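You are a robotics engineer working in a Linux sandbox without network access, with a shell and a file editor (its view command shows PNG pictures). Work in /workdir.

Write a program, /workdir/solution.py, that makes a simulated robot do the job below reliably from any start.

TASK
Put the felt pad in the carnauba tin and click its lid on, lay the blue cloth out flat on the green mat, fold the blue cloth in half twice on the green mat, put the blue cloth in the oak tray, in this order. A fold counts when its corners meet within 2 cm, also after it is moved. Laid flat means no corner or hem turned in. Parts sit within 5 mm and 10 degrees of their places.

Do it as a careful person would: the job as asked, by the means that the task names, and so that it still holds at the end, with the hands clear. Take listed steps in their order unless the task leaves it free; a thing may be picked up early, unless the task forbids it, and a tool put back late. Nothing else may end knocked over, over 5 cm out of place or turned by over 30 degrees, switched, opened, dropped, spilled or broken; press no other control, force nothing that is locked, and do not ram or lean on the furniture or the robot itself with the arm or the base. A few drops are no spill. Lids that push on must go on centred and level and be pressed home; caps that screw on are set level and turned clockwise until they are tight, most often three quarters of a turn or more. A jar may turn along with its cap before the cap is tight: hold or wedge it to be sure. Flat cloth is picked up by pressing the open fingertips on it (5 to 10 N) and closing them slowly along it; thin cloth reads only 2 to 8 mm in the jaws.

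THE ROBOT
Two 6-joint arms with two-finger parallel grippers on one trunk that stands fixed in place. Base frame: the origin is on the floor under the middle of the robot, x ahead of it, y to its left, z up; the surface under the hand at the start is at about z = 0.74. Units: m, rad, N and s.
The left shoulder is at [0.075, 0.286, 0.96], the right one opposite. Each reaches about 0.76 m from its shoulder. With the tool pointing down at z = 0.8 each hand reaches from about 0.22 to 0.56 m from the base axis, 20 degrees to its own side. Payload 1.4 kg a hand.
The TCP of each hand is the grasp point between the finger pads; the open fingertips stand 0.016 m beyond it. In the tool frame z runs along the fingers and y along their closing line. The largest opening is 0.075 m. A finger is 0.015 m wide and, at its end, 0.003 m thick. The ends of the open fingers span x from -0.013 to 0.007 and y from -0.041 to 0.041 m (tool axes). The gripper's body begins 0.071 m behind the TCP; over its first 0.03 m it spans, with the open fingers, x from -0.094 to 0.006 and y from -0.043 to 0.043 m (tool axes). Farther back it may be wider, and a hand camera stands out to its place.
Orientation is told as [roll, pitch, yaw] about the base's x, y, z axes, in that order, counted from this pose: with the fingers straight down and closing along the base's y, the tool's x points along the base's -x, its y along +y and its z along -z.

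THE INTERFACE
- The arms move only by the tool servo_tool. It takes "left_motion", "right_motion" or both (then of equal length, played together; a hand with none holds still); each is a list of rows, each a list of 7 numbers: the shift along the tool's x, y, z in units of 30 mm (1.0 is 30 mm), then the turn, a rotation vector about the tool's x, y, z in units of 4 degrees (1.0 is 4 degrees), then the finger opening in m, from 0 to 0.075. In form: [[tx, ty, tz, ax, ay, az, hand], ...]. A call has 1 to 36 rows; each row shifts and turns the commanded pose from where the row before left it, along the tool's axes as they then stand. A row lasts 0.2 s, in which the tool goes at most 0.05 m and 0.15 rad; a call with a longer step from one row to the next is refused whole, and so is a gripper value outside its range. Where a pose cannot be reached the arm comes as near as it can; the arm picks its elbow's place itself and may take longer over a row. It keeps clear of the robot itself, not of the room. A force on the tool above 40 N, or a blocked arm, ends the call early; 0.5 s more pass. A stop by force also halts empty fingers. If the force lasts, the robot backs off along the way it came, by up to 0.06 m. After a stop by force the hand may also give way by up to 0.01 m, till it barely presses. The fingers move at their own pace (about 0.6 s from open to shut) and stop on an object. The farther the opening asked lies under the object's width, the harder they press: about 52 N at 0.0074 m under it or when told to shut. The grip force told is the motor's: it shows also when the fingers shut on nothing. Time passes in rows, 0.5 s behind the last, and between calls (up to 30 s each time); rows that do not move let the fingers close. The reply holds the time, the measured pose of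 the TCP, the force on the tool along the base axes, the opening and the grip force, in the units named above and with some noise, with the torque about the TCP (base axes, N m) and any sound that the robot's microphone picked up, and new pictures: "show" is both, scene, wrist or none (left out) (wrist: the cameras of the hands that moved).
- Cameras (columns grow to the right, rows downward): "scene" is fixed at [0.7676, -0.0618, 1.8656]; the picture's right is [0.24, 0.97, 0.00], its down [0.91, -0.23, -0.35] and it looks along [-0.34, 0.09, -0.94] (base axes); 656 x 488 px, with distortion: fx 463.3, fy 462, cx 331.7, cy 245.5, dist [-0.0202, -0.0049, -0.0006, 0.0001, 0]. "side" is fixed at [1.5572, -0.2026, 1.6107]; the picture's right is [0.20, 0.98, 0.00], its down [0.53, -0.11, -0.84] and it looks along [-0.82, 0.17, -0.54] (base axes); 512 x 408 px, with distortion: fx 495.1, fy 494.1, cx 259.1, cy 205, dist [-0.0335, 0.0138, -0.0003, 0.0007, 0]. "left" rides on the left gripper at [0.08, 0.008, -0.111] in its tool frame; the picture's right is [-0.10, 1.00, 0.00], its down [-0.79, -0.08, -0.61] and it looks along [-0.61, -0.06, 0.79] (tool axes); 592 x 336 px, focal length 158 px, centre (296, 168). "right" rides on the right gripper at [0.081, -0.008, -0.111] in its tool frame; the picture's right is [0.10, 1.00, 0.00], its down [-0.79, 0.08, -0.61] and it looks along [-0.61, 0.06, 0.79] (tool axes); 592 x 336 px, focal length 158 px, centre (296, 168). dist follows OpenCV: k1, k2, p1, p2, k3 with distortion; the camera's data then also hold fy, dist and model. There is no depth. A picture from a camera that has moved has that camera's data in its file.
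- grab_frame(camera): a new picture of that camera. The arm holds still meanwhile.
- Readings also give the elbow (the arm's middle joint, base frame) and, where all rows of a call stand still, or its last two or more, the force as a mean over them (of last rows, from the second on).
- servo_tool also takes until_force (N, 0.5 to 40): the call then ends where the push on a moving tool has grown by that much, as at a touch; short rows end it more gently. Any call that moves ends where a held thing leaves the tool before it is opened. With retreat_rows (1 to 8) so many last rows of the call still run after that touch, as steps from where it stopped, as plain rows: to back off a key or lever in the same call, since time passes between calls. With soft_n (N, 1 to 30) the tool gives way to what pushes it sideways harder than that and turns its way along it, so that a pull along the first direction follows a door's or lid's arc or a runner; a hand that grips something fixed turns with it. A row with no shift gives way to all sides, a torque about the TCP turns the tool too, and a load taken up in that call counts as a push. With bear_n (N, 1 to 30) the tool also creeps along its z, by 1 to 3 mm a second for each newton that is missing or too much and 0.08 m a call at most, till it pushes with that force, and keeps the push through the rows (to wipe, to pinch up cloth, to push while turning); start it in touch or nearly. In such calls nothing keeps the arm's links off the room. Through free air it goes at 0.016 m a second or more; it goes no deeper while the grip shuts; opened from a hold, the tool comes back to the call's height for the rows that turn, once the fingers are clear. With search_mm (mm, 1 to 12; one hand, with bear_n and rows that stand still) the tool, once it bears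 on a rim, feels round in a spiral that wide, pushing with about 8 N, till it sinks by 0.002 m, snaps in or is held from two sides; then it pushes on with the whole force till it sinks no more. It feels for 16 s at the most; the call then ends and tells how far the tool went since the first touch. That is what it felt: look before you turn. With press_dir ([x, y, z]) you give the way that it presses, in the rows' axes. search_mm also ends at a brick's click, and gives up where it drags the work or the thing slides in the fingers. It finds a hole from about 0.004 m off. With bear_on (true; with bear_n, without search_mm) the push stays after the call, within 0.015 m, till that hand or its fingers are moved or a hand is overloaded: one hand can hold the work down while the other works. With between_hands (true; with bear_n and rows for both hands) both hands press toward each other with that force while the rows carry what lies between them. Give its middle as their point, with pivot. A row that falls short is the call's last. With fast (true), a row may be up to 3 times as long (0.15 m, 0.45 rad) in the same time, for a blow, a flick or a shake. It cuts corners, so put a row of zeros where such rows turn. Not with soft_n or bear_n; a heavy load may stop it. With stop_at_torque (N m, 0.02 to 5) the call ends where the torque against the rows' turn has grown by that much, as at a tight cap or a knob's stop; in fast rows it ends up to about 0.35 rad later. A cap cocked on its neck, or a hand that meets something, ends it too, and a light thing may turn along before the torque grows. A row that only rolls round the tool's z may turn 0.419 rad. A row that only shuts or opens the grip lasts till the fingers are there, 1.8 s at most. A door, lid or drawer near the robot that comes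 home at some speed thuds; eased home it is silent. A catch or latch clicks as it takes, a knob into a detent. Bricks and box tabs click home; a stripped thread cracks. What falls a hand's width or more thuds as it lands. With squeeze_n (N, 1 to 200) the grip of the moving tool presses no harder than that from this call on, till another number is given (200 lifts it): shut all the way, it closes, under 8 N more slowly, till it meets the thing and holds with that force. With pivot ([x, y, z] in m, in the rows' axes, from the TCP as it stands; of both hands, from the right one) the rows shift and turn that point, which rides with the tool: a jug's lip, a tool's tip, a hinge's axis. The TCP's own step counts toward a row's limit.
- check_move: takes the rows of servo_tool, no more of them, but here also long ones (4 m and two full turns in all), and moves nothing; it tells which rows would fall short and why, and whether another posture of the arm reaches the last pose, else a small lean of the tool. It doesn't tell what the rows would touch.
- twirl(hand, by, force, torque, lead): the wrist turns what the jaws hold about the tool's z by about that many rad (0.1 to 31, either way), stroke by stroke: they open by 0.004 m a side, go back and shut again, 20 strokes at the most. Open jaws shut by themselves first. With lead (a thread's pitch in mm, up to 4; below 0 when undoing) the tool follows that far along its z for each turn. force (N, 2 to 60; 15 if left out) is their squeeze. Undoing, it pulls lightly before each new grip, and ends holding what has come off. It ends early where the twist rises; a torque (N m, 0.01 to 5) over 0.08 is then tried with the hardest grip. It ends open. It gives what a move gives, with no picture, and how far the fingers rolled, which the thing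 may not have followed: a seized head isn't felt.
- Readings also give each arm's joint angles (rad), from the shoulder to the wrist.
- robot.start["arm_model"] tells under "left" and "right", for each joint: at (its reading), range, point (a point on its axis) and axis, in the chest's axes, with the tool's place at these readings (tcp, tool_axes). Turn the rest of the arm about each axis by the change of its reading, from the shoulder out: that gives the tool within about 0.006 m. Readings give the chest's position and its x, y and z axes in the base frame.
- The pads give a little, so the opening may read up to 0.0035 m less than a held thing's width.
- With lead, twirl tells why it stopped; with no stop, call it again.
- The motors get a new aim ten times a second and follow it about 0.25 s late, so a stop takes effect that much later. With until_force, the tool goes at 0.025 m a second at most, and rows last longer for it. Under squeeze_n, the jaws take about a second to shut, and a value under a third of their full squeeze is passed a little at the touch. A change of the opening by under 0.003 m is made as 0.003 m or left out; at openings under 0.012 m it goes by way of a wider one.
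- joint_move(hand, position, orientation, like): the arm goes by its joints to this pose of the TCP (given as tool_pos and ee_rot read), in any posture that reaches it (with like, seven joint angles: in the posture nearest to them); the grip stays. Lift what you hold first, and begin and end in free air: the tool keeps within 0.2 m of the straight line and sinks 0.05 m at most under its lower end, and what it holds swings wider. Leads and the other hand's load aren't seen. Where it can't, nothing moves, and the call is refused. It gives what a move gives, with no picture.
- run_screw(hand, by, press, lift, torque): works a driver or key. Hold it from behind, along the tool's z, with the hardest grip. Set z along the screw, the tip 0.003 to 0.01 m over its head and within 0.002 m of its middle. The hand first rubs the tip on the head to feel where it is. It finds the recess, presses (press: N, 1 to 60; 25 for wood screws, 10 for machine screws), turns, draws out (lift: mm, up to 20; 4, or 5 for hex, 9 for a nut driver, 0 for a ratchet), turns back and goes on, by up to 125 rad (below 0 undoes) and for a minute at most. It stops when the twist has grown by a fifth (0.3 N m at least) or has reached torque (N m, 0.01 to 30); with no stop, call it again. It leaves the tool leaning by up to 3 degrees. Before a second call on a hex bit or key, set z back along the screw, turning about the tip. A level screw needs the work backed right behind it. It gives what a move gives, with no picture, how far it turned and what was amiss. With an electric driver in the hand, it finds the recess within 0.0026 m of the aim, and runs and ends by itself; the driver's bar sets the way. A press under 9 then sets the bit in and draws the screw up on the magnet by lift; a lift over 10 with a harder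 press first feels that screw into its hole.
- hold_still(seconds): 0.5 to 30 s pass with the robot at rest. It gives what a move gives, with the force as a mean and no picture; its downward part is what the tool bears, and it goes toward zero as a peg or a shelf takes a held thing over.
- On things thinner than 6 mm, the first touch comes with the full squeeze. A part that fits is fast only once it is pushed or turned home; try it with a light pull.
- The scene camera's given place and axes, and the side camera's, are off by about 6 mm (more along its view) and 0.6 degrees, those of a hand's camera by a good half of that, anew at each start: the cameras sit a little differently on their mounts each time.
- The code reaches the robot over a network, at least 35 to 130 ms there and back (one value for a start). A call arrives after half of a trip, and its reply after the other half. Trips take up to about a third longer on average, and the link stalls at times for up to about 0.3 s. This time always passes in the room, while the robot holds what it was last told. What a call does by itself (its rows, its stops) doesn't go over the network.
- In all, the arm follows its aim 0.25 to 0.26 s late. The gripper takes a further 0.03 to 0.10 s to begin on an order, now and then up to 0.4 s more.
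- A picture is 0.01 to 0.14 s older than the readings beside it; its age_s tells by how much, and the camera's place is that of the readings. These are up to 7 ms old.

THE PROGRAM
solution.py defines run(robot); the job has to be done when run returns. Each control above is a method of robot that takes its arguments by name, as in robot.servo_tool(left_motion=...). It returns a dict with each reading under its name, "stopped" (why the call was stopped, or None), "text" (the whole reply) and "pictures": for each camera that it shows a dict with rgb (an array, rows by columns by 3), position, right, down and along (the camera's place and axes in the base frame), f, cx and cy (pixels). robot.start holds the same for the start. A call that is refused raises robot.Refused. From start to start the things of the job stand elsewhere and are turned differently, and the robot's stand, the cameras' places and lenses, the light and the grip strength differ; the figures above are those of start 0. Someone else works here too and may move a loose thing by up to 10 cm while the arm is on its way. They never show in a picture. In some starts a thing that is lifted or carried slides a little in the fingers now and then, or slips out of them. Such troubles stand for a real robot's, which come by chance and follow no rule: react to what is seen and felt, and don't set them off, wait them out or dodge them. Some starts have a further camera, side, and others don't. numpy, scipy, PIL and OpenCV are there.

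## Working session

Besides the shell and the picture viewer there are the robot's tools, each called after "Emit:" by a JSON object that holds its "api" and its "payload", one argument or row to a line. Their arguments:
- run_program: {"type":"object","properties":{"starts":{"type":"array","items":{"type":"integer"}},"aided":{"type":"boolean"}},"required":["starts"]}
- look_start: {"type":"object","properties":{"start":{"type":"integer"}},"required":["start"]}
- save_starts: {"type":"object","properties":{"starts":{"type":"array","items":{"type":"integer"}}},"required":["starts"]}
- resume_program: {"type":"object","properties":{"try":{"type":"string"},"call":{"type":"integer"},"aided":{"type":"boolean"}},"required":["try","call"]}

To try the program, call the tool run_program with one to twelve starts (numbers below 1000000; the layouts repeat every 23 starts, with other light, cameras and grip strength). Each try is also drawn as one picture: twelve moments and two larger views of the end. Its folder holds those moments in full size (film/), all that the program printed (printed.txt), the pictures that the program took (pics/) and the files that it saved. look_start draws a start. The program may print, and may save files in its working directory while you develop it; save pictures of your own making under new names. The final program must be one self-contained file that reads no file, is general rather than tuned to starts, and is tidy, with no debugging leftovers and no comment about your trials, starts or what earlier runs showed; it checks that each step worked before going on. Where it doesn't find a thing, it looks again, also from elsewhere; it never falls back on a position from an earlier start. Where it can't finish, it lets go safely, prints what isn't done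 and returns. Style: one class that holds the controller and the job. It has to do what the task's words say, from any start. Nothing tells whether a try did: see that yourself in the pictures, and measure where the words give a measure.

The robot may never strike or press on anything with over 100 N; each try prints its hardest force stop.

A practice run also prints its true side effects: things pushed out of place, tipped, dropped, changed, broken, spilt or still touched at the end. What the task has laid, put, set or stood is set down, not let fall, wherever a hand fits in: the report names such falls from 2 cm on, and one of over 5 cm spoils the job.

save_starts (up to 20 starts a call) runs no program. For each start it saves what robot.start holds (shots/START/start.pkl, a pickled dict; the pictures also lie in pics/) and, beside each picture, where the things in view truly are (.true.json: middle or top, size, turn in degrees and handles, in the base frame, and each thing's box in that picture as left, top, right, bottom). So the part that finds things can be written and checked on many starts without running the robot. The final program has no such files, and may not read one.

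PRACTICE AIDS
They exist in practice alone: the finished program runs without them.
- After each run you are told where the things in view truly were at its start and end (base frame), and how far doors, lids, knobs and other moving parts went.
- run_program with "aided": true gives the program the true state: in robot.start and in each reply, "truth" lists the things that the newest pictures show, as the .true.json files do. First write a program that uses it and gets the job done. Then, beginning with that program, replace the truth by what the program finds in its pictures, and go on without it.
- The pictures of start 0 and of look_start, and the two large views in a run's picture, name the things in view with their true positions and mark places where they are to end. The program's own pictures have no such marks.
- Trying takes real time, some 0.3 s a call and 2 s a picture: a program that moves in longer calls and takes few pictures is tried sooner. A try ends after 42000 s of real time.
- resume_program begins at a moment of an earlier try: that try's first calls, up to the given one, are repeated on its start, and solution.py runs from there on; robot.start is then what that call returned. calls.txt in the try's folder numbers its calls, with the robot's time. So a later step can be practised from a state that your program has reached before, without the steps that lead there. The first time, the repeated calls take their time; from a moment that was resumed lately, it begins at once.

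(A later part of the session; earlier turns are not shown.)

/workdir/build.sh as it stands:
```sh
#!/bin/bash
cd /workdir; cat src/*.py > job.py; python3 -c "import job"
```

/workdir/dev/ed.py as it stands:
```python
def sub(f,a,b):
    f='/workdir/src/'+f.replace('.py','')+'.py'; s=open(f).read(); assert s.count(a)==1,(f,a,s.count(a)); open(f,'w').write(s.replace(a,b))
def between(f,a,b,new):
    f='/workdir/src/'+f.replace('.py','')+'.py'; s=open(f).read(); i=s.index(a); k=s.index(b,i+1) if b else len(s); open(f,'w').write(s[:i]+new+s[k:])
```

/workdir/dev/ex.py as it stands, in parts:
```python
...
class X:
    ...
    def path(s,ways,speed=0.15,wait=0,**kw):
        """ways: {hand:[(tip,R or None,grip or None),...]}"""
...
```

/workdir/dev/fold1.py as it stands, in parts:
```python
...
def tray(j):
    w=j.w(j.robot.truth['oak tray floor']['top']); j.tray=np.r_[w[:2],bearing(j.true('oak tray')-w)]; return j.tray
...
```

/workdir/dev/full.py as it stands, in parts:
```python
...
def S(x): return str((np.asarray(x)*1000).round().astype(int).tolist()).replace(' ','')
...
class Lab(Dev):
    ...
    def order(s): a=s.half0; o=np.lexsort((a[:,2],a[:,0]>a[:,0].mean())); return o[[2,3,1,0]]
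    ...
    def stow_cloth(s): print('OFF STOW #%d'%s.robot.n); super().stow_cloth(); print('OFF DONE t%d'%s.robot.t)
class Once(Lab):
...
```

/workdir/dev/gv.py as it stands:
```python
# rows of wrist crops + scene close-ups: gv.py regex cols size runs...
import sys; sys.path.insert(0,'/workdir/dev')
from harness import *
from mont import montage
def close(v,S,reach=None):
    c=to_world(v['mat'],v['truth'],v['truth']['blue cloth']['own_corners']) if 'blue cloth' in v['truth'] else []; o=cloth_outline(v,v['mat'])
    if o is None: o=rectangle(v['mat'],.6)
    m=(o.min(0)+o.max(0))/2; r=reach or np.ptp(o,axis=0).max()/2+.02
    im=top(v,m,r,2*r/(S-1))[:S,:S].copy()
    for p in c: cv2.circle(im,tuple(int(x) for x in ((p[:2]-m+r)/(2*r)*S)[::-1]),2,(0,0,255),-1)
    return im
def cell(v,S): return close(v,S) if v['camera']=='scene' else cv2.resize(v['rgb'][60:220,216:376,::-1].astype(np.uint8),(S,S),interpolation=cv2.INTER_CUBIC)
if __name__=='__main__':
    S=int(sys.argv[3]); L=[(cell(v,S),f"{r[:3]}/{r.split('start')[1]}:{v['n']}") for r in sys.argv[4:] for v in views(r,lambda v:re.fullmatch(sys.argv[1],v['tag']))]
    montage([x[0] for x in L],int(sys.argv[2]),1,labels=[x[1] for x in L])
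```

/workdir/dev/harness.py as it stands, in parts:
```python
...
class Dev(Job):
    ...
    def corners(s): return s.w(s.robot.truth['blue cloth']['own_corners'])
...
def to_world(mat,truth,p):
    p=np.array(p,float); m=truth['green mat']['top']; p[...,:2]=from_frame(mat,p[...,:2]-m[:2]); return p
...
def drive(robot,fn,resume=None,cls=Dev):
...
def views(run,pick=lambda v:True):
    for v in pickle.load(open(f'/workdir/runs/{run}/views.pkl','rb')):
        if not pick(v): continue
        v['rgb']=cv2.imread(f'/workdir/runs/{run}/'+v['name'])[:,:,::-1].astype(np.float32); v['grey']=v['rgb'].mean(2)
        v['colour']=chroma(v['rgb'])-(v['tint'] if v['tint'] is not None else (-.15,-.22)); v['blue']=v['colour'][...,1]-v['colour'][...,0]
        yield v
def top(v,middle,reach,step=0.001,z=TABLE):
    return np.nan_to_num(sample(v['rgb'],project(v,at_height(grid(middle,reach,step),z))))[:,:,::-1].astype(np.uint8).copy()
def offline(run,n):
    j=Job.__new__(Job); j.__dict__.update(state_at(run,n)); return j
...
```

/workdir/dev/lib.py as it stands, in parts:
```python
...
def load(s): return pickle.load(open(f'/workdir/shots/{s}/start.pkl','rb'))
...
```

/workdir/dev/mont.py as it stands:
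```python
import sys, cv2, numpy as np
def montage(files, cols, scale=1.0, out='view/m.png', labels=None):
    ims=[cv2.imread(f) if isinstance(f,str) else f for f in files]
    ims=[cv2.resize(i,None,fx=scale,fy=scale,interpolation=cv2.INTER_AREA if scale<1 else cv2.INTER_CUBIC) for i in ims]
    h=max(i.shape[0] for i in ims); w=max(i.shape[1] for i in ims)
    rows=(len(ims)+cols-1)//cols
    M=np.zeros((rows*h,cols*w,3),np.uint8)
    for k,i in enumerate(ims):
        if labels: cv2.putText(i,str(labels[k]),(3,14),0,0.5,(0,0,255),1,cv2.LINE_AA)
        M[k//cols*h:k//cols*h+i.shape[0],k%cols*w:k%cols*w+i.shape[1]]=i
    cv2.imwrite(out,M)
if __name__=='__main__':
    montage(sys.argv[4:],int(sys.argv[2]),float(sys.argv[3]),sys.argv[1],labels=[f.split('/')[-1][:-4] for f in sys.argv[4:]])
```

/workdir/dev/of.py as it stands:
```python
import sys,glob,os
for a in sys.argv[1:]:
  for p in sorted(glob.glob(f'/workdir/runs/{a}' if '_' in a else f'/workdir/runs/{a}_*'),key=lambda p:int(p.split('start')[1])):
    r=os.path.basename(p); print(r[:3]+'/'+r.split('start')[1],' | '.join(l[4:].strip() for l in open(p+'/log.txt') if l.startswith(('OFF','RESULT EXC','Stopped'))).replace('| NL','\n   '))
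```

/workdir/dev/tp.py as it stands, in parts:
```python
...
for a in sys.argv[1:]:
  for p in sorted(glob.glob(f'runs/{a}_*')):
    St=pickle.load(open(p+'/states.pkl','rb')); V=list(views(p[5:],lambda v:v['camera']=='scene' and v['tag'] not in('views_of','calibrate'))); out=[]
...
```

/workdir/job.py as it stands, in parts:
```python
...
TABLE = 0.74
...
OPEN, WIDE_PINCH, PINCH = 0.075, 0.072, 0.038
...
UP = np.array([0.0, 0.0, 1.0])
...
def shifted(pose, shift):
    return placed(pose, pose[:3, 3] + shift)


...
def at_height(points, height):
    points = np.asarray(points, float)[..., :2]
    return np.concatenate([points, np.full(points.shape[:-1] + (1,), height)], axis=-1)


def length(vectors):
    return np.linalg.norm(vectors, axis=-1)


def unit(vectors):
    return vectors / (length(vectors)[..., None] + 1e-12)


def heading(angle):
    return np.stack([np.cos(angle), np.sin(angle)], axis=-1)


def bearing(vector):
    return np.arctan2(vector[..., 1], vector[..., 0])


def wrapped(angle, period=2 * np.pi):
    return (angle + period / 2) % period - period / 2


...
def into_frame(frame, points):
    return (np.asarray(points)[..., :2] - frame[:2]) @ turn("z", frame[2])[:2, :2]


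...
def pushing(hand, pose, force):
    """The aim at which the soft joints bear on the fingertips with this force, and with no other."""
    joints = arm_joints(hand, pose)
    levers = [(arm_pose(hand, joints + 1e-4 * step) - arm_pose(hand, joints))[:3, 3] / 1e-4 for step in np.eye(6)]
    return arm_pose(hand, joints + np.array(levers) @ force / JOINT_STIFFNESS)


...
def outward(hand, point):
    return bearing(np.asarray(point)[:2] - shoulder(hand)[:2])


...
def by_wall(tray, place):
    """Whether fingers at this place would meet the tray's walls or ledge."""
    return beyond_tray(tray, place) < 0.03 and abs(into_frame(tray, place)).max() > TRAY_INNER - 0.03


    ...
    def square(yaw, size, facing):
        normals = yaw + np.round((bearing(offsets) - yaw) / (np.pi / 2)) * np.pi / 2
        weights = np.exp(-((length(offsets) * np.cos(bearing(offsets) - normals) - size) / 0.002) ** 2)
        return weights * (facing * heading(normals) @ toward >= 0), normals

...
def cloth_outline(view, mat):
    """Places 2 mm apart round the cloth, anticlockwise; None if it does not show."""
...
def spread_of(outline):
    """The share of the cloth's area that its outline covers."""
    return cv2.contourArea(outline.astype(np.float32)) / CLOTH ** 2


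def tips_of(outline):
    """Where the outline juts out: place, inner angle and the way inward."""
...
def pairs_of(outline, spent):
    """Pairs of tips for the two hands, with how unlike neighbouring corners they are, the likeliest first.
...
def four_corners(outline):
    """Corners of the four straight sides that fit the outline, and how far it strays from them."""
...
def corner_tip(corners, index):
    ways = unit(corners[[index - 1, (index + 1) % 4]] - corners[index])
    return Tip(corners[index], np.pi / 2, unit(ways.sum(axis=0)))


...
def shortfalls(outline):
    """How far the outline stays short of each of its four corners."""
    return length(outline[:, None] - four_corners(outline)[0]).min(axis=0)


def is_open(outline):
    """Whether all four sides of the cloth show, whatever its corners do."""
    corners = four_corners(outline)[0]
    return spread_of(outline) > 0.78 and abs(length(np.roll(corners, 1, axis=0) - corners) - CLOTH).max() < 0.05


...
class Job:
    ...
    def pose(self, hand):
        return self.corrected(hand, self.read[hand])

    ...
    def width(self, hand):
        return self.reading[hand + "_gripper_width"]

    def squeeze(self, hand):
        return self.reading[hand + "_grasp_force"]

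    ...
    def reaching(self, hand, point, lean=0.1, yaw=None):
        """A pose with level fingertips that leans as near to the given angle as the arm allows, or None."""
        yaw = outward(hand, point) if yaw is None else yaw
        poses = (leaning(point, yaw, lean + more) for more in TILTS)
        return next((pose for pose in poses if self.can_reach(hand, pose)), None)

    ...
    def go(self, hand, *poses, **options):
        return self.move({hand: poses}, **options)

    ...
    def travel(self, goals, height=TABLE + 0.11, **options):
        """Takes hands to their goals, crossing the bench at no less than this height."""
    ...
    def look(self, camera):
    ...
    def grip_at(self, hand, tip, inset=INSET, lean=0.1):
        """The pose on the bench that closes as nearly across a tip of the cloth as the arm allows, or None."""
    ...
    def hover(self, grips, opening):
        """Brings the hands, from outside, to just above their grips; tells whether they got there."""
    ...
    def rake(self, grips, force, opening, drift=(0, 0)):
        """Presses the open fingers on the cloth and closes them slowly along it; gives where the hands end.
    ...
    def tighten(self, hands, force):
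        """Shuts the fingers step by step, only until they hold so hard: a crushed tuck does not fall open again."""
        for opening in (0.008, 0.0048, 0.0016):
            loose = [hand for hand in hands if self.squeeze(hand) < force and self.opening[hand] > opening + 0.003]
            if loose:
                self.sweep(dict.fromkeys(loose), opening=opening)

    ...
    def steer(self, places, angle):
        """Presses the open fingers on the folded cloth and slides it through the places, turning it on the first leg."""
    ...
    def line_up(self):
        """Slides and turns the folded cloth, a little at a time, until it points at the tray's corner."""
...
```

```bash
cd /workdir && cat > dev/lf.py <<'E'
# last flat view, f1, first f2
import sys; sys.path.insert(0,'/workdir/dev')
from gv import *
L=[]
for r in sys.argv[2:]:
    V=list(views(r,lambda v:v['camera']=='scene')); i=[v['tag'] for v in V].index('f1')
    for v in V[i-1:i+2]: L.append((close(v,int(sys.argv[1]),0.19),f"{r[:3]}/{r.split('start')[1]}:{v['n']}"))
montage([x[0] for x in L],6,1,labels=[x[1] for x in L])
E
python dev/lf.py 290 167_start{4,10,14,19}
```

```text
(no output)
```

View /workdir/view/m.png

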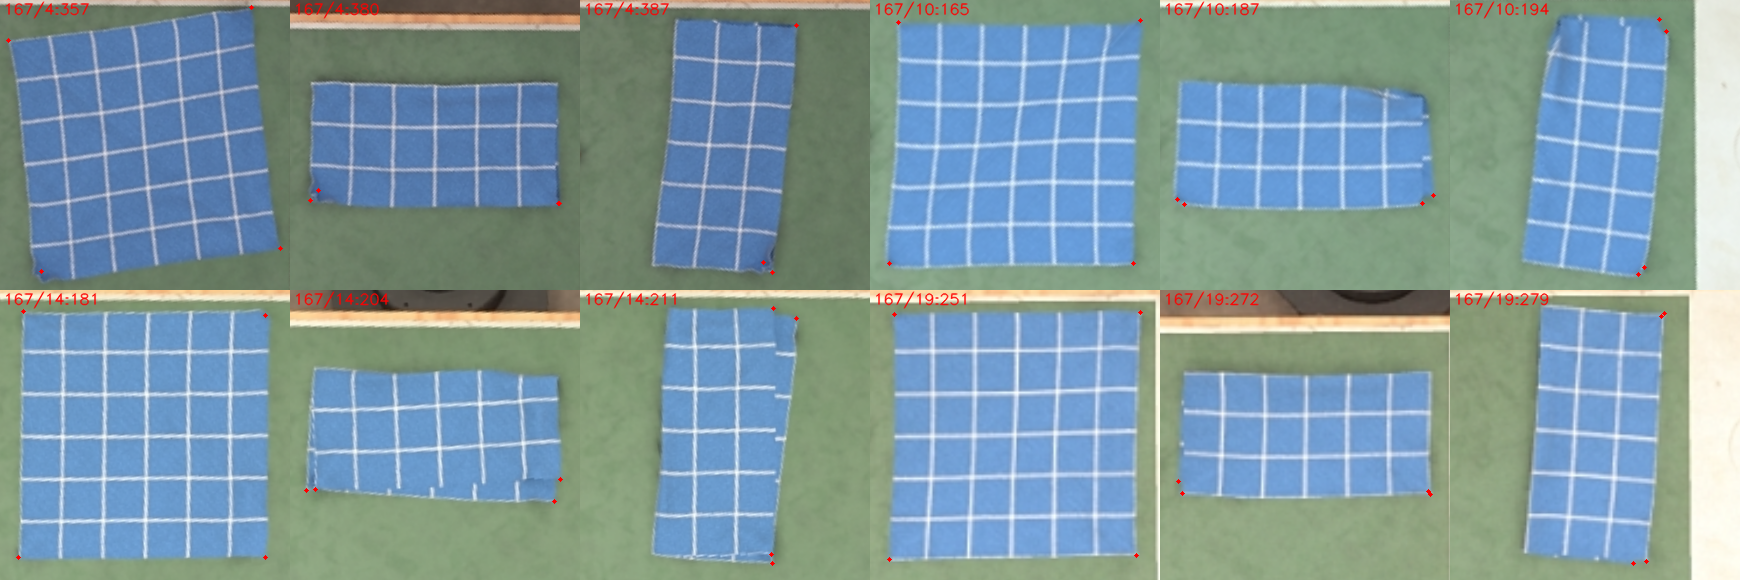

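```bash
cd /workdir && show(){ awk -v a=$2 -v b=$3 '/^#/{n=substr($1,2)+0; if(n>=a&&n<=b) print}' runs/$1/log.txt | sed 's/  */ /g;s/0\././g;s/ sweep//' ; }; show 167_start14 185 199; echo; show 167_start10 170 182; echo; show 167_start19 256 268
```

```text
#187 t300+1.0 l[.472 .151 .759] F[-3 2 1] w72.2 g0 r[ .471 -.137 .758] F[-3 -2 0] w72.2 g0 
#188 t302+1.0 settle l[.474 .151 .758] F[-1 0 0] w72.2 g0 r[ .475 -.135 .76 ] F[-1 0 0] w72.2 g0 
#189 t302+1.0 settle l[.475 .151 .757] F[1 0 0] w72.2 g0 r[ .475 -.135 .758] F[0 0 0] w72.2 g0 
#190 t304+1.3 l[.474 .151 .742] F[1 0 5] w72.2 g0 r[ .473 -.136 .74 ] F[1 0 7] w71.8 g0 
#191 t307+3.0 l[.476 .15 .742] F[-1 1 5] w8.1 g3 r[ .472 -.136 .741] F[1 1 6] w7.8 g2 
#192 t308+1.3 l[.479 .15 .744] F[0 1 0] w5.2 g6 r[ .472 -.136 .742] F[0 0 0] w5.2 g0 stopped in row 1 (left hand): the held thing left the tool; the commanded pose is now the measured one
#193 t309+.8 aim_here l[.479 .151 .744] F[-1 1 0] w5.2 g6 
#194 t310+.8 aim_here r[ .472 -.136 .742] F[0 0 0] w5.2 g0 
#195 t310+.7 l[.478 .149 .742] F[0 0 7] w5.2 g6 r[ .472 -.135 .74 ] F[-1 -1 6] w5.2 g0 
#196 t312+1.6 l[.478 .149 .742] F[ 0 -1 7] w4.4 g16 r[ .472 -.135 .74 ] F[0 0 6] w3.0 g8 
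#197 t313+.8 l[.478 .151 .744] F[2 1 1] w4.4 g16 r[ .473 -.135 .742] F[-3 -1 1] w3.0 g7 
#198 t314+.9 l[.473 .152 .756] F[-2 0 0] w4.1 g16 r[ .473 -.137 .755] F[-1 0 -2] w3.0 g7 
#199 t317+3.2 l[.628 .152 .917] F[-4 0 -1] w4.1 g16 r[ .628 -.135 .918] F[-3 -1 -1] w3.0 g7 

#172 t271+1.0 l[.439 .023 .756] F[ 3 -2 -1] w72.1 g0 r[ .445 -.258 .757] F[0 0 0] w71.7 g0 
#173 t273+1.3 l[.439 .023 .744] F[ 2 -2 6] w72.1 g0 r[ .445 -.257 .741] F[0 0 7] w71.7 g0 
#174 t276+3.3 l[.437 .023 .743] F[0 0 7] w7.1 g4 r[ .445 -.257 .741] F[ 0 -1 6] w7.1 g3 
#175 t277+1.2 l[.438 .024 .745] F[1 0 0] w5.1 g1 r[ .446 -.258 .742] F[1 0 1] w5.4 g0 stopped in row 1 (right hand): the held thing left the tool; the commanded pose is now the measured one
#176 t278+.8 aim_here l[.438 .024 .745] F[-1 0 0] w5.1 g1 
#177 t279+.8 aim_here r[ .446 -.259 .742] F[ 0 0 -1] w5.4 g0 
#178 t279+.7 l[.437 .023 .743] F[-1 1 5] w5.1 g1 r[ .446 -.257 .741] F[ 0 -1 6] w5.4 g0 
#179 t281+1.5 l[.437 .024 .743] F[-1 1 8] w3.7 g15 r[ .446 -.257 .741] F[ 0 -1 6] w3.1 g8 
#180 t282+.9 l[.439 .025 .744] F[ 3 -1 0] w3.7 g15 r[ .447 -.258 .742] F[1 1 2] w3.1 g8 
#181 t283+1.1 l[.438 .026 .756] F[-3 2 1] w3.7 g16 r[ .444 -.258 .758] F[-1 -1 1] w3.1 g8 
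#182 t286+3.2 l[.625 .023 .915] F[-5 3 -1] w3.7 g16 r[ .628 -.256 .917] F[-1 0 0] w3.1 g8 

#258 t438+.9 l[.468 .036 .757] F[0 0 0] w72.0 g0 r[ .474 -.251 .757] F[-1 0 0] w71.6 g0 
#259 t439+.9 settle r[ .475 -.248 .759] F[ 0 -1 -1] w71.6 g0 
#260 t440+1.0 settle r[ .476 -.248 .758] F[0 0 1] w71.6 g0 
#261 t441+1.3 l[.469 .035 .742] F[-1 0 6] w72.0 g0 r[ .474 -.249 .74 ] F[1 1 6] w71.6 g0 
#262 t446+5.1 l[.468 .035 .742] F[ 0 -1 7] w6.8 g2 r[ .474 -.25 .74 ] F[-2 -1 7] w7.9 g0 
#263 t448+1.5 l[.468 .035 .742] F[-1 0 6] w5.0 g0 r[ .474 -.25 .741] F[ 0 -1 7] w5.0 g0 
#264 t449+1.5 l[.468 .036 .742] F[-1 0 7] w2.9 g8 r[ .474 -.25 .741] F[0 0 6] w2.9 g9 
#265 t450+.7 l[.469 .037 .744] F[-3 2 0] w2.9 g8 r[ .475 -.251 .742] F[0 1 2] w2.9 g9 
#266 t451+1.0 l[.468 .036 .756] F[ 3 -2 -2] w2.9 g8 r[ .472 -.251 .756] F[2 2 0] w2.9 g9 
#267 t454+3.2 l[.629 .036 .921] F[ 0 0 -1] w2.9 g8 r[ .631 -.248 .918] F[-1 0 0] w2.9 g8 
#268 t459+5.0 l[.373 .035 .755] F[0 1 0] w2.9 g8 r[ .372 -.251 .754] F[0 0 2] w2.9 g8 
```

```bash
cd /workdir && python dev/gv.py 'H|a|U' 11 170 167_start{9,17}
```

```text
(no output)
```

View /workdir/view/m.png

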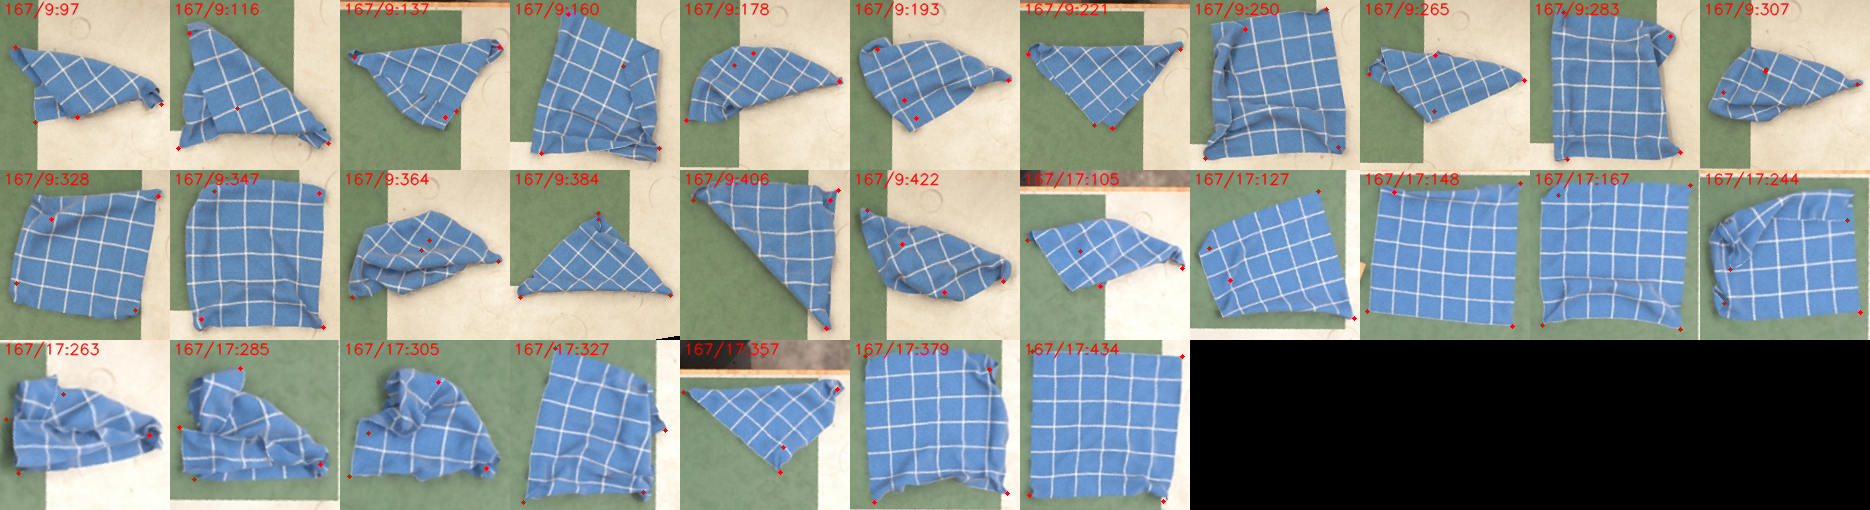

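```bash
cd /workdir && cat > dev/show.sh <<'E'
awk -v a=$2 -v b=$3 '/^#/{n=substr($1,2)+0; if(n>=a&&n<=b) print}' /workdir/runs/$1/log.txt | sed 's/  */ /g;s/0\././g;s/ sweep//;s/stopped in row/STOP/;s/; the commanded.*//'
E
sh dev/show.sh 167_start17 159 165; sh dev/show.sh 167_start9 341 345; cat > /tmp/a.py <<'E'
import sys; sys.path.insert(0,'/workdir/dev')
from full import *
for v in views('167_start9',lambda v:v['n'] in(160,250,283,347)):
    j=offline('167_start9',v['n']); o=cloth_outline(v,v['mat']); print(v['n'],'spread %.2f'%spread_of(o),is_open(o),[(S(t.place),round(t.angle,1)) for t in tips_of(o)])
    for f,t,b in pairs_of(o,[]): print('  %.3f'%f,b,S([x.place for x in t.values()]),[j.grip_at(h,x) is not None for h,x in t.items()])
E
python /tmp/a.py | sed 's/np.float64//g'; grep -c check_move runs/167_start9/calls.txt;  awk '$1>=347 && $1<=353' runs/167_start9/calls.txt
```

```text
#159 t241+1.1 l[.573 .079 .755] F[ 2 -4 0] w2.2 g25 r[ .546 -.203 .756] F[1 2 0] w2.2 g23 
#160 t246+4.5 l[.261 .089 1.075] F[0 0 0] w2.2 g25 r[ .262 -.165 1.076] F[1 0 1] w2.2 g23 
#161 t247+.9 l[.261 .1 1.075] F[ 1 -2 2] w2.2 g25 r[ .261 -.175 1.076] F[0 2 1] w2.2 g23 
#162 t248+1.0 l[.263 .099 1.079] F[ 0 -4 0] w2.2 g25 r[ .261 -.181 1.078] F[0 4 0] w2.2 g22 
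#163 t254+6.0 l[.628 .096 .75 ] F[-2 1 0] w2.2 g25 r[ .628 -.17 .751] F[1 0 0] w2.2 g22 
#164 t255+1.0 l[.631 .094 .751] F[ 1 -1 0] w38.2 g0 r[ .628 -.169 .75 ] F[-1 0 0] w38.2 g0 
#165 t256+1.3 l[.612 .085 .788] F[1 0 1] w38.2 g0 r[ .617 -.169 .794] F[-4 0 0] w38.2 g0 
#341 t632+1.0 l[.26 .112 1.076] F[ 1 -1 0] w2.8 g8 r[ .26 -.113 1.075] F[-1 2 1] w3.4 g14 
#342 t633+1.0 l[.261 .114 1.08 ] F[ 0 -3 0] w2.8 g7 r[ .263 -.116 1.079] F[1 4 1] w3.4 g14 
#343 t639+6.1 l[.638 .109 .75 ] F[1 0 1] w2.8 g7 r[ .64 -.109 .749] F[-4 -1 0] w3.4 g14 
#344 t640+1.2 l[.644 .106 .755] F[-1 0 0] w37.5 g0 r[ .644 -.107 .752] F[0 0 1] w38.4 g0 
#345 t642+1.2 l[.626 .109 .791] F[ 0 0 -2] w37.8 g0 r[ .627 -.111 .791] F[4 1 0] w38.4 g0 
160 spread 0.62 False [('[346,-65]', (1.4)), ('[650,-136]', (1.5)), ('[655,128]', (1.3)), ('[432,131]', (1.9))]
  0.098 False [[655,128],[650,-136]] [True, True]
  0.140 True [[432,131],[346,-65]] [True, True]
250 spread 0.70 False [('[386,-129]', (1.5)), ('[656,-138]', (1.1)), ('[640,141]', (1.5)), ('[354,109]', (1.5))]
  0.084 False [[640,141],[656,-138]] [True, True]
  0.099 True [[354,109],[386,-129]] [True, True]
283 spread 0.67 False [('[346,-124]', (1.4)), ('[661,-125]', (1.4)), ('[647,131]', (1.0)), ('[405,124]', (1.7))]
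  0.104 True [[405,124],[346,-124]] [True, True]
  0.116 False [[647,131],[661,-125]] [True, True]
347 spread 0.72 False [('[382,-106]', (2.2)), ('[661,-122]', (1.5)), ('[659,127]', (1.3)), ('[385,133]', (1.7))]
  0.105 False [[659,127],[661,-122]] [True, True]
  0.134 True [[385,133],[382,-106]] [True, True]
19
347 646.4 s grab_frame
348 646.7 s check_move
349 646.8 s check_move
350 651.0 s servo_tool
351 651.8 s servo_tool
352 652.8 s servo_tool
353 654.2 s servo_tool
```

```bash
cd /workdir && cat > dev/ls.py <<'E'
# lay statistics + montage of lays from adjacent corners: ls.py size runs-prefixes
import sys,glob; sys.path.insert(0,'/workdir/dev')
from gv import *
G={}
for p in sorted(sum((glob.glob(f'runs/{a}_*') for a in sys.argv[2:]),[])):
    r=os.path.basename(p); tags=[m for l in open(p+'/log.txt') if (m:=re.match(r'OFF ([0-3x~]{2})[+!?]*([aU])(\S+)',l))]
    V=list(views(r,lambda v:v['tag'] in('a','U'))); log=open(p+'/log.txt').read().split('\n')
    if len(V)!=len(tags): print('skip',r); continue
    for m,v in zip(tags,V):
        if m[1] not in('01','10','12','21','23','32','03','30'): continue
        i=log.index(m.string.strip()); rows=[l for l in log[max(0,i-30):i] if re.match(r'#\d+ .* sweep l\[',l)]
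        P=[np.array(re.search(r'l\[(.*?)\]',l)[1].split(),float) for l in rows]; hi=[q for q in P if q[2]>1.0]
        if not hi: continue
        G.setdefault(('out' if hi[-1][0]<.5 else 'in')+m[2],[]).append((m[3],close(v,int(sys.argv[1]),.2),f"{r.split('start')[1]}:{v['n']}"))
L=[]
for k in sorted(G): print(k,*[x[0] for x in G[k]]); L+=[(x[1],k[0]+k[-1]+x[2]) for x in G[k]]
montage([x[0] for x in L],12,1,labels=[x[1] for x in L])
E
python dev/ls.py 160 167
```

```text
inU 25(53o44o/.31o)
ina 8(../..) 8(../16o.) 16(.23u/.22u) 7(../..) 14(.20o/..) 5(../..) 8(../..) 30(33o./..) 14(.17o/.18o) 10(.16u/..) 11(../..) 11(../20u.) 27(../64o.) 22(.26o/.55o) 10(../27o.) 13(../..) 44%
outU 12(../.21o) 24(.39u/.38o) 32(.23o/20o28o)
outa 21(../17o.) 59(../77u.) 54(61u55u/..) 25(.40u/.18u) 11(../..) 12(.19o/.17u) 49(../.45o) 5(../..) 17(48u./16o.) 31% 59% 24(.48o/37u.) 42% 14(../..) 8(../.17o) 64% 39(40u./49u24o) 44% 38% 64% 45(62o./.25o) 69% 32(58o27o/31u.)
```

View /workdir/view/m.png

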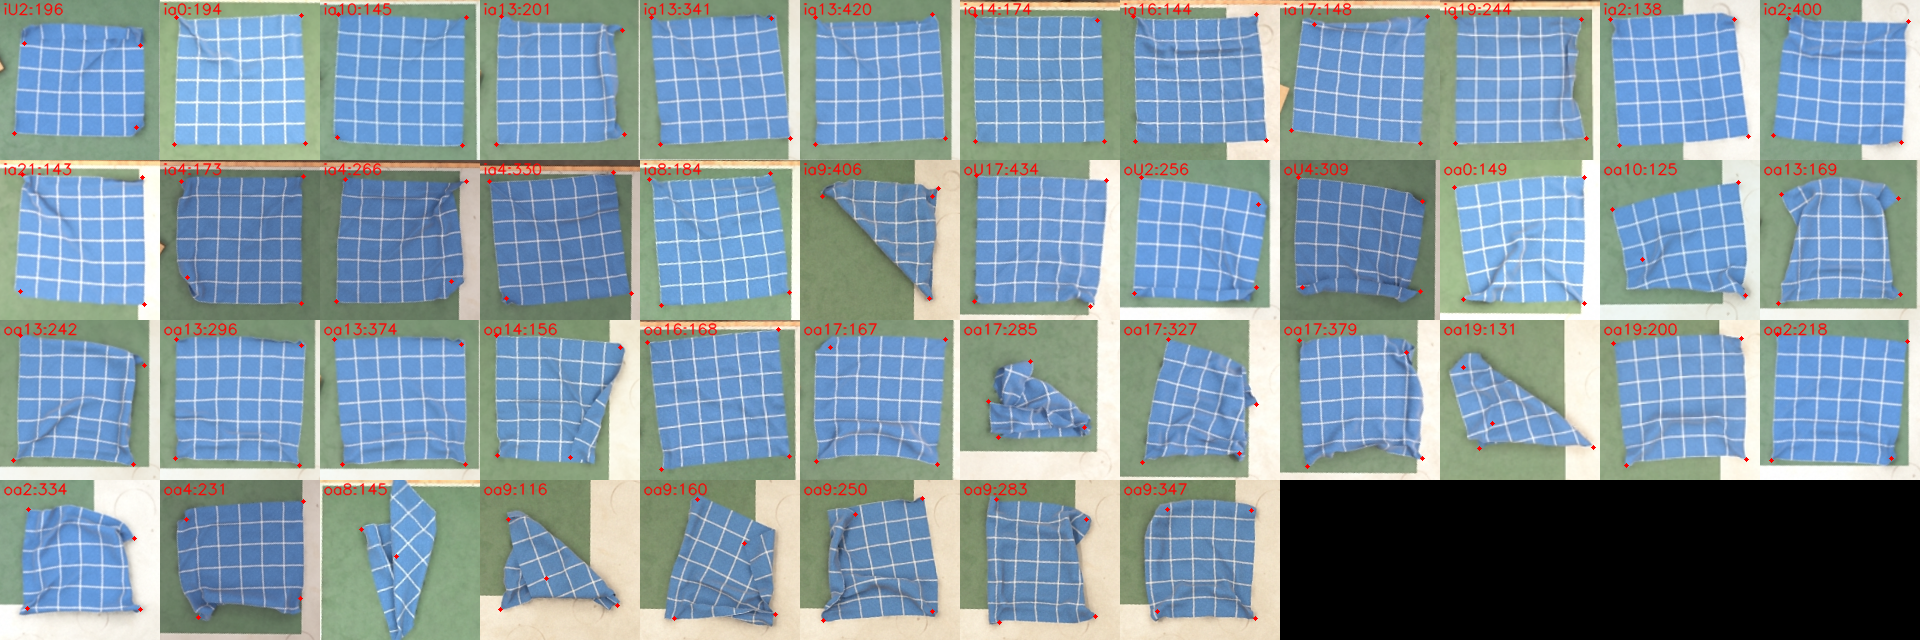

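```bash
cd /workdir && cat > /tmp/a.py <<'E'
import sys; sys.path.insert(0,'/workdir/dev')
from gv import *
from full import S
L=[]
for r,a,b in(('167_start13',296,322),('167_start2',400,430),('167_start19',200,228)):
  for v in views(r,lambda v:v['camera']=='scene' and a<=v['n']<=b):
    o=cloth_outline(v,v['mat']); c,st=four_corners(o); print(r[9:],v['n'],'stray',S(st),'sides',S(length(np.roll(c,-1,0)-c)-CLOTH),'short',S(shortfalls(o)),'z',S(np.array(v['truth']['blue cloth']['own_corners'])[:,2]-TABLE),v['truth']['blue cloth']['lies_open'],v['truth']['blue cloth']['top_z'],'mat',S(abs(into_frame(v['mat'],c)).max()))
    L.append((close(v,300,.2),f"{r[9:]}:{v['n']}"))
montage([x[0] for x in L],6,1,labels=[x[1] for x in L])
E
python /tmp/a.py
```

```text
13 296 stray 10 sides [-17,-18,-23,1] short [12,4,1,7] z [3,7,10,12] 0.91 0.755 mat 203
13 309 stray 8 sides [-26,-16,-21,-15] short [5,1,4,1] z [4,4,10,12] 0.88 0.755 mat 217
13 316 stray 5 sides [-9,-6,-12,-5] short [3,1,3,3] z [4,1,11,12] 0.95 0.755 mat 213
2 400 stray 11 sides [-24,0,-20,-23] short [6,11,13,1] z [5,19,10,19] 0.9 0.759 mat 331
2 414 stray 6 sides [-18,-14,-18,-16] short [5,4,9,1] z [5,17,10,14] 0.91 0.757 mat 333
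2 421 stray 6 sides [-9,-8,-16,-13] short [3,5,7,1] z [4,18,9,14] 0.94 0.758 mat 339
2 428 stray 7 sides [-15,-6,-14,-20] short [1,4,10,1] z [4,18,6,12] 0.93 0.758 mat 337
19 200 stray 14 sides [-21,-24,-21,0] short [9,2,2,20] z [9,1,1,18] 0.9 0.762 mat 283
19 212 stray 6 sides [-9,-8,-24,-23] short [2,7,2,6] z [7,1,1,3] 0.91 0.751 mat 285
19 219 stray 6 sides [-3,-1,-13,-16] short [2,4,1,3] z [4,1,1,3] 0.96 0.75 mat 297
19 226 stray 4 sides [-4,-5,-16,-15] short [2,3,1,4] z [5,1,1,4] 0.95 0.752 mat 289
```

View /workdir/view/m.png

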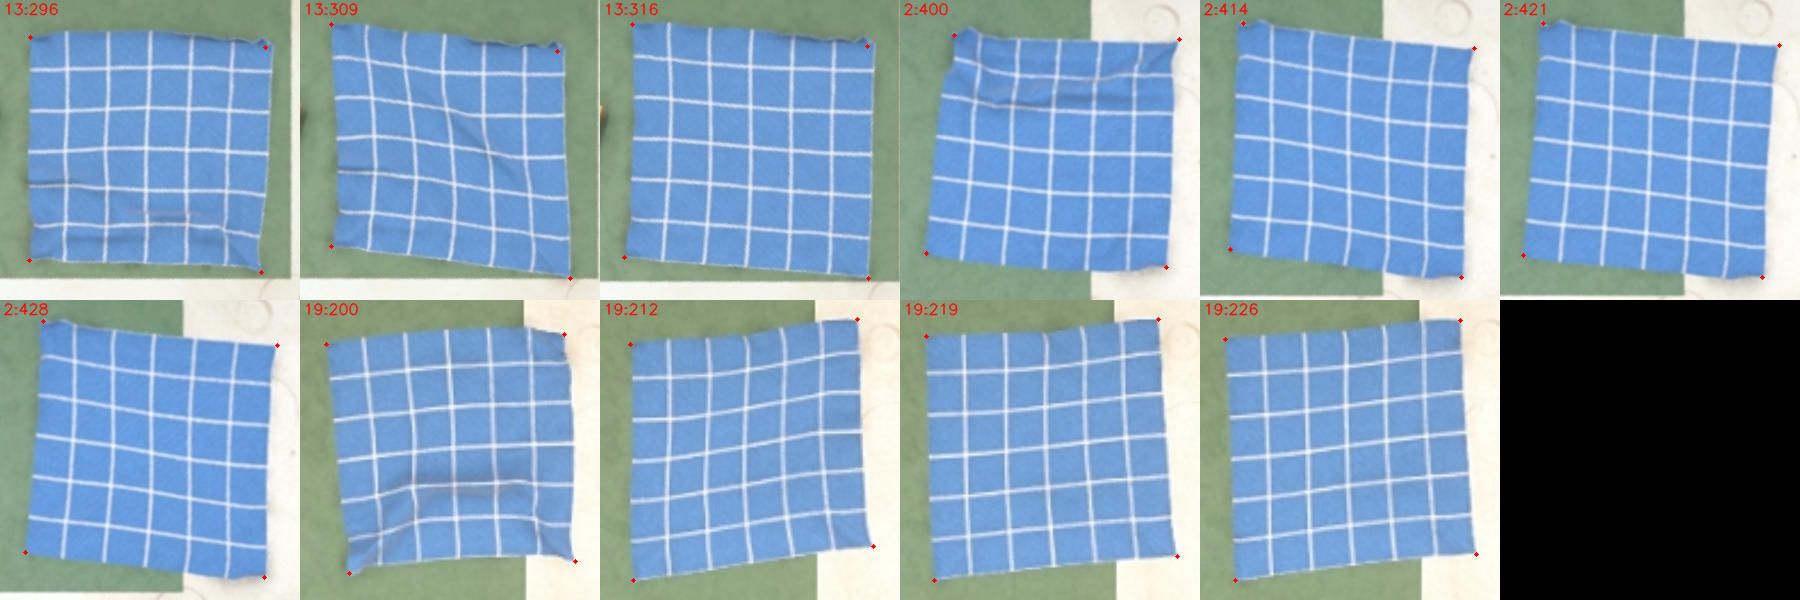

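```bash
cd /workdir && cat > /tmp/a.py <<'E'
import sys; sys.path.insert(0,'/workdir/dev')
from gv import *
from full import S
L=[]
for r,a,b in(('167_start4',173,212),('167_start4',266,290),('167_start17',167,222),('167_start17',379,410),('167_start2',138,168),('167_start2',256,278)):
  k=None
  for v in views(r,lambda v:v['camera']=='scene' and a<=v['n']<=b):
    o=cloth_outline(v,v['mat']); c,st=four_corners(o); T=to_world(v['mat'],v['truth'],v['truth']['blue cloth']['own_corners'])
    if k is None: k=length(T[:,None,:2]-c).min(0).argmax()
    m=c[k]+.05*corner_tip(c,k).inward; im=top(v,m,.06,.12/190)[:190,:190].copy(); p=T[length(T[:,:2]-m).argmin()]
    cv2.circle(im,tuple(int(x) for x in ((p[:2]-m+.06)/.12*190)[::-1]),2,(0,0,255),-1)
    L.append((im,f"{r[9:]}:{v['n']} z{S(p[2]-TABLE)} s{S(shortfalls(o)[k])}"))
montage([x[0] for x in L],10,1,labels=[x[1] for x in L])
E
python /tmp/a.py
```

```text
(no output)
```

View /workdir/view/m.png

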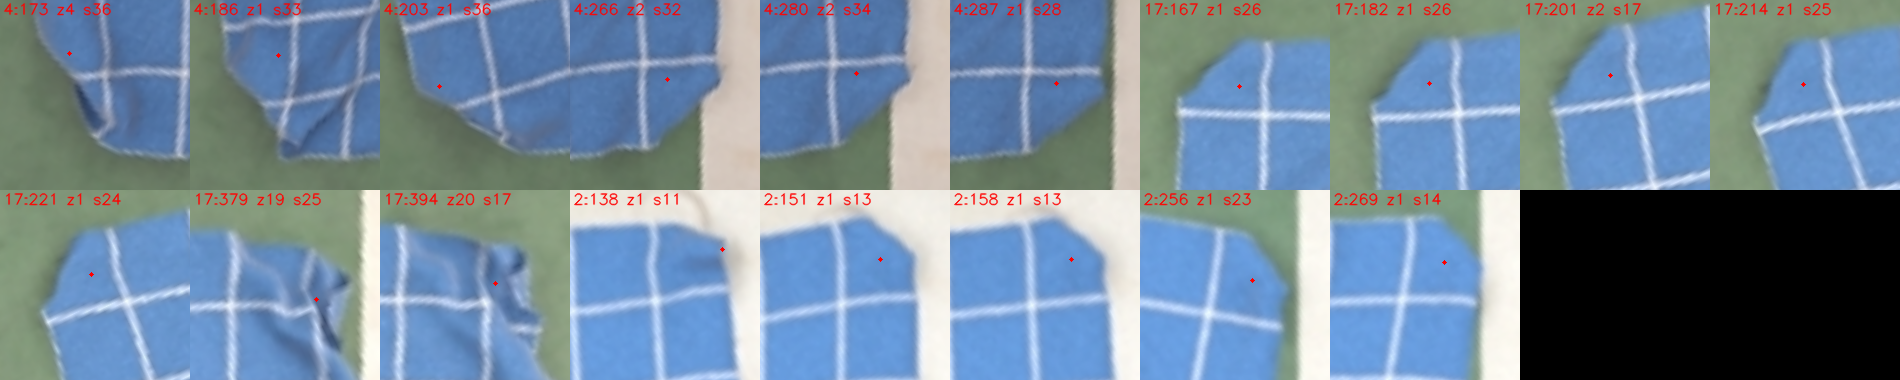

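```bash
cd /workdir && cat > dev/li.py <<'E'
import sys; sys.path.insert(0,'/workdir/dev')
from full import *
for r in sys.argv[1:]:
    St=pickle.load(open(f'runs/{r}/states.pkl','rb')); last=None; out=[]
    for n,s in St.items():
        q=s.get('square')
        if q is None or (last is not None and (q.corners==last).all()): continue
        last=q.corners; way=s['tray'][2]+s['entry']; start=s['tray'][:2]+RUN_UP*heading(way)
        out.append(f"#{n}{S(q.corners.mean(0)-start)}{wrapped(way+np.pi-bearing(-q.tip.inward)):.2f}")
    print(r,'start',S(start),'way %.2f'%wrapped(way),'mat',S(s['mat'][:2]),*out)
E
python dev/li.py 167_start{0,10,16,19,4,21}; sh dev/show.sh 167_start0 321 331;  sh dev/show.sh 167_start16 286 292
```

```text
167_start0 start [539,-174] way 0.87 mat [459,4] #276[-17,161]-2.93 #283[-9,88]-1.80 #289[-7,51]-0.66 #295[-3,12]-0.03 #320[-18,-13]-0.13 #326[-15,-9]-0.03 #332[-14,-9]-0.02 #338[-14,-9]-0.02 #344[-14,-9]-0.01 #350[-14,-9]-0.01 #356[-14,-9]-0.01 #362[-14,-9]-0.02 #377[-112,-92]-0.51
167_start10 start [459,-167] way 1.43 mat [468,-140] #231[72,128]-2.55 #238[49,82]-1.85 #244[43,63]-1.35 #250[40,57]-0.97 #256[15,18]-0.47 #262[12,19]-0.46 #268[9,20]-0.44 #274[8,20]-0.42 #291[7,18]-0.35 #297[5,17]-0.31 #303[4,17]-0.30 #309[3,17]-0.26 #315[2,16]-0.26 #321[1,16]-0.26 #327[-1,12]-0.15 #333[-2,10]-0.11 #350[-52,-350]0.04
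167_start16 start [660,-170] way 1.29 mat [576,-140] #266[-41,136]-2.64 #273[-23,83]-1.55 #279[-18,58]-0.50 #285[-3,16]-0.06 #291[-7,14]-0.01 #297[-9,13]-0.01 #303[-12,11]-0.01 #309[-9,11]-0.00 #325[-27,-34]0.01 #331[-4,-12]0.02
167_start19 start [517,-208] way 1.76 mat [518,-140] #317[37,157]-2.07 #324[26,86]-1.17 #330[19,51]-0.28 #336[6,13]-0.11 #342[1,10]-0.02 #369[-4,4]0.08 #384[80,-305]0.25
167_start4 start [395,-122] way 1.78 mat [501,-21] #426[190,108]-1.91 #433[98,68]-0.92 #439[4,11]-0.11 #445[2,9]-0.02 #461[0,2]0.02
167_start21 start [392,-102] way 1.99 mat [508,-65] #240[162,89]-1.89 #247[83,57]-0.77 #253[4,12]-0.03 #269[4,9]-0.00
#321 t584+4.2 steer r[ .521 -.191 .773] F[4 1 0] w75.0 g0 
#322 t586+1.4 steer r[ .517 -.192 .742] F[3 0 6] w75.0 g0 
#323 t593+7.3 steer r[ .521 -.187 .742] F[-2 -2 5] w75.0 g0 
#324 t594+1.0 steer r[ .517 -.192 .775] F[-1 -1 0] w75.0 g0 
#325 t598+4.0 park r[ .178 -.552 .982] F[ 0 -1 0] w75.0 g0 
#327 t602+4.2 steer r[ .524 -.188 .773] F[2 1 0] w75.0 g0 
#328 t604+1.4 steer r[ .521 -.189 .742] F[1 0 4] w75.0 g0 
#329 t611+7.2 steer r[ .523 -.186 .742] F[-1 -1 5] w75.0 g0 
#330 t612+1.2 steer r[ .518 -.191 .774] F[-4 0 0] w75.0 g0 
#331 t616+4.0 park r[ .177 -.553 .982] F[ 1 -2 1] w75.0 g0 
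#286 t524+5.1 steer r[ .658 -.154 .776] F[-3 -1 0] w74.9 g0 
#287 t526+1.4 steer r[ .654 -.154 .746] F[0 0 6] w74.9 g0 
#288 t533+7.2 steer r[ .657 -.158 .746] F[-1 1 6] w74.9 g0 
#289 t534+.9 steer r[ .652 -.159 .77 ] F[-3 -1 0] w74.9 g0 
#290 t539+4.8 park r[ .182 -.552 .978] F[ 1 -1 1] w74.9 g0 
#292 t544+5.1 steer r[ .655 -.156 .774] F[1 0 1] w74.9 g0 
```

```bash
cd /workdir/dev && cat > e.py <<'E'
from ed import *
between('70_cloth','    def steer(','    def see_square(','''    def steer(self, places, angle):
        """Presses the open fingers on the folded cloth and slides it through places, turning it on the first leg."""
        places = np.concatenate([np.linspace(first, second, 12) for first, second in zip(places, places[1:])])
        yaw = (outward("right", places[0]) + outward("right", places[-1]) - angle) / 2
        poses = [self.reaching("right", at_height(place, TABLE + 0.006), yaw=yaw + angle * min(step / 11, 1))
                 for step, place in enumerate(places)]
        if any(pose is None for pose in poses) or any(by_wall(self.tray, place) for place in places):
            return
        if self.travel({"right": shifted(poses[0], 0.025 * UP)}, opening=OPEN):
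            force = at_height(3 * unit(places[-1] - places[0]), -6)
            self.go("right", poses[0], pushing("right", poses[0], -6 * UP), rows=2)
            self.go("right", *(pushing("right", pose, force) for pose in poses), speed=0.1, rest=1)
            self.go("right", self.pose("right"), shifted(self.pose("right"), 0.04 * UP))

''')
E
python e.py; cd ..; ./build.sh; cat > dev/ga.py <<'E'
from full import *
class G(Once):
    inset,lead=0.026,2
    def see_square(s,a):
        if s.lead: a+=np.pi
        Once.see_square(s,a)
        if s.lead: s.square=s.square._replace(tip=corner_tip(s.square.corners,2))
    def gather(self):
        tip = self.square.tip
        facing = outward("right", (tip.place + self.tray[:2]) / 2)
        grip = self.grip_at("right", tip._replace(yaw=facing + wrapped(bearing(tip.inward) - facing, np.pi)), self.inset, 0.0)
        self.hover({"right": grip}, OPEN); self.mk('hover',tip)
        self.rake({"right": grip}, 5, 0.014)
        self.go("right", shifted(grip, 0.001 * UP))
        self.tighten(["right"], 10); self.mk('shut',tip)
        return grip
    def mk(s,tag,tip):
        s.look('right','ar'); s.views[-1]['label']=tag; t=s.corners()[s.order()]; p=s.tip('right')
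        print('OFF',tag,S(np.c_[into_frame(np.r_[p[:2],bearing(-tip.inward)],t),t[:,2]-TABLE]),'w%.1f/%.0f'%(s.width('right')*1000,s.squeeze('right')))
    def pat_down(s,g): s.mk('towed',s.square.tip); super().pat_down(g)
    def trial(s):
        s.before=s.corners(); s.see_square(bearing(-s.square.tip.inward)+np.pi*bool(s.lead)); s.line_up(); s.see_square(bearing(-s.square.tip.inward)); s.stow_cloth()
E
cat > solution.py <<'E'
import sys; sys.path.insert(0,'/workdir/dev')
from ga import *
def run(robot): drive(robot,lambda j:j.trial(),resume=('167_start21',240),cls=G)
E
```

```text
(no output)
```

Emit:
{"api": "resume_program", "payload": {
  "try": "167_start21",
  "call": 240,
  "aided": true
}}

```text
start 21: the program ran to its end; ended at 479 s after 40 calls; force stops 0; side effects: none; picture: runs/169_start21/film.png
truly, at the start (base frame, m): felt pad middle [0.504, -0.333, 0.757], turned -21.0 degrees; carnauba tin lid middle [0.517, -0.482, 0.765], turned -111.0 degrees; blue cloth middle [0.523, 0.199, 0.757], its own corners [[0.497, 0.255, 0.741], [0.431, 0.195, 0.761], [0.625, 0.15, 0.743], [0.619, 0.284, 0.741]], 26% lying open; green mat top [0.52, -0.08, 0.74], turned -90.0 degrees; oak tray top [0.531, -0.32, 0.748], turned -21.0 degrees; carnauba wax tin middle [0.428, -0.448, 0.769], turned -21.0 degrees; oak tray middle [0.516, -0.359, 0.756], turned -21.0 degrees
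truly, at the end (base frame, m): felt pad middle [0.432, -0.527, 0.777], turned -39.0 degrees; carnauba tin lid middle [0.43, -0.527, 0.787], turned -54.0 degrees; blue cloth middle [0.541, -0.427, 0.753], its own corners [[0.493, -0.322, 0.749], [0.493, -0.328, 0.75], [0.507, -0.322, 0.759], [0.498, -0.336, 0.76]], 26% lying open; green mat top [0.52, -0.08, 0.74], turned -90.0 degrees; oak tray top [0.532, -0.399, 0.748], turned -21.0 degrees; carnauba wax tin middle [0.43, -0.527, 0.769], turned -21.0 degrees; oak tray middle [0.517, -0.438, 0.756], turned -21.0 degrees
 real 247 cpu 2
```

```bash
cd /workdir && python dev/of.py 169 | tr '|' '\n'; python dev/gv.py 'ar|f2' 9 200 169_start21
```

```text
169/21 #241 saw 35 n89 =24 [[-1,1,1],[17,-9,12],[3,-5,11]] 
 li 
 li 
 li 
 #260 saw 31 n87 =22 [[0,1,1],[16,-9,11],[2,-5,11]] 
 STOW #260 
 hover [[-196,-7,1],[-197,-8,2],[-201,11,12],[-194,-2,12]] w75.0/0 
 shut [[-193,-6,1],[-193,-6,2],[-197,13,12],[-189,-3,10]] w4.2/19 
 towed [[-205,-2,9],[-201,-5,11],[-200,11,20],[-192,-3,17]] w4.2/19 
 #280 saw 24 n90 =18 [[-6,-2,1],[5,-13,10],[-11,-10,11]] 
 DONE t479
```

View /workdir/view/m.png

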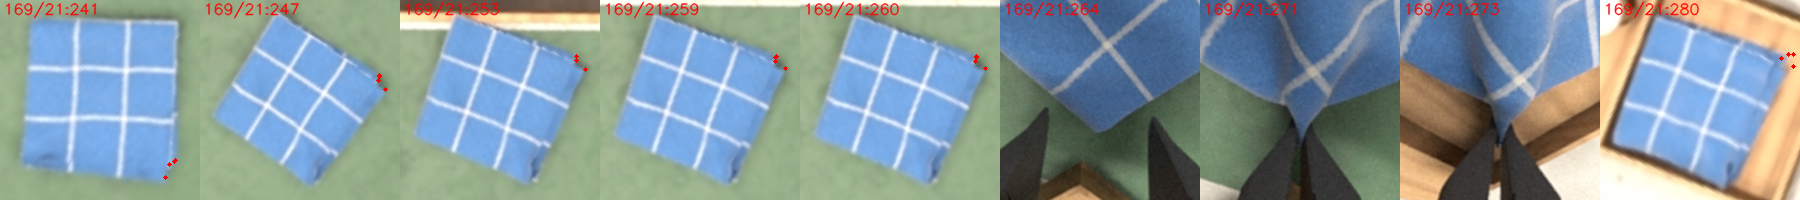

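```bash
cd /workdir && cat > solution.py <<'E'
import sys; sys.path.insert(0,'/workdir/dev')
from ga import *
G.lead=0; G.inset=0.03
def run(robot): drive(robot,lambda j:j.trial(),resume=('167_start21',240),cls=G)
E
```

```text
(no output)
```

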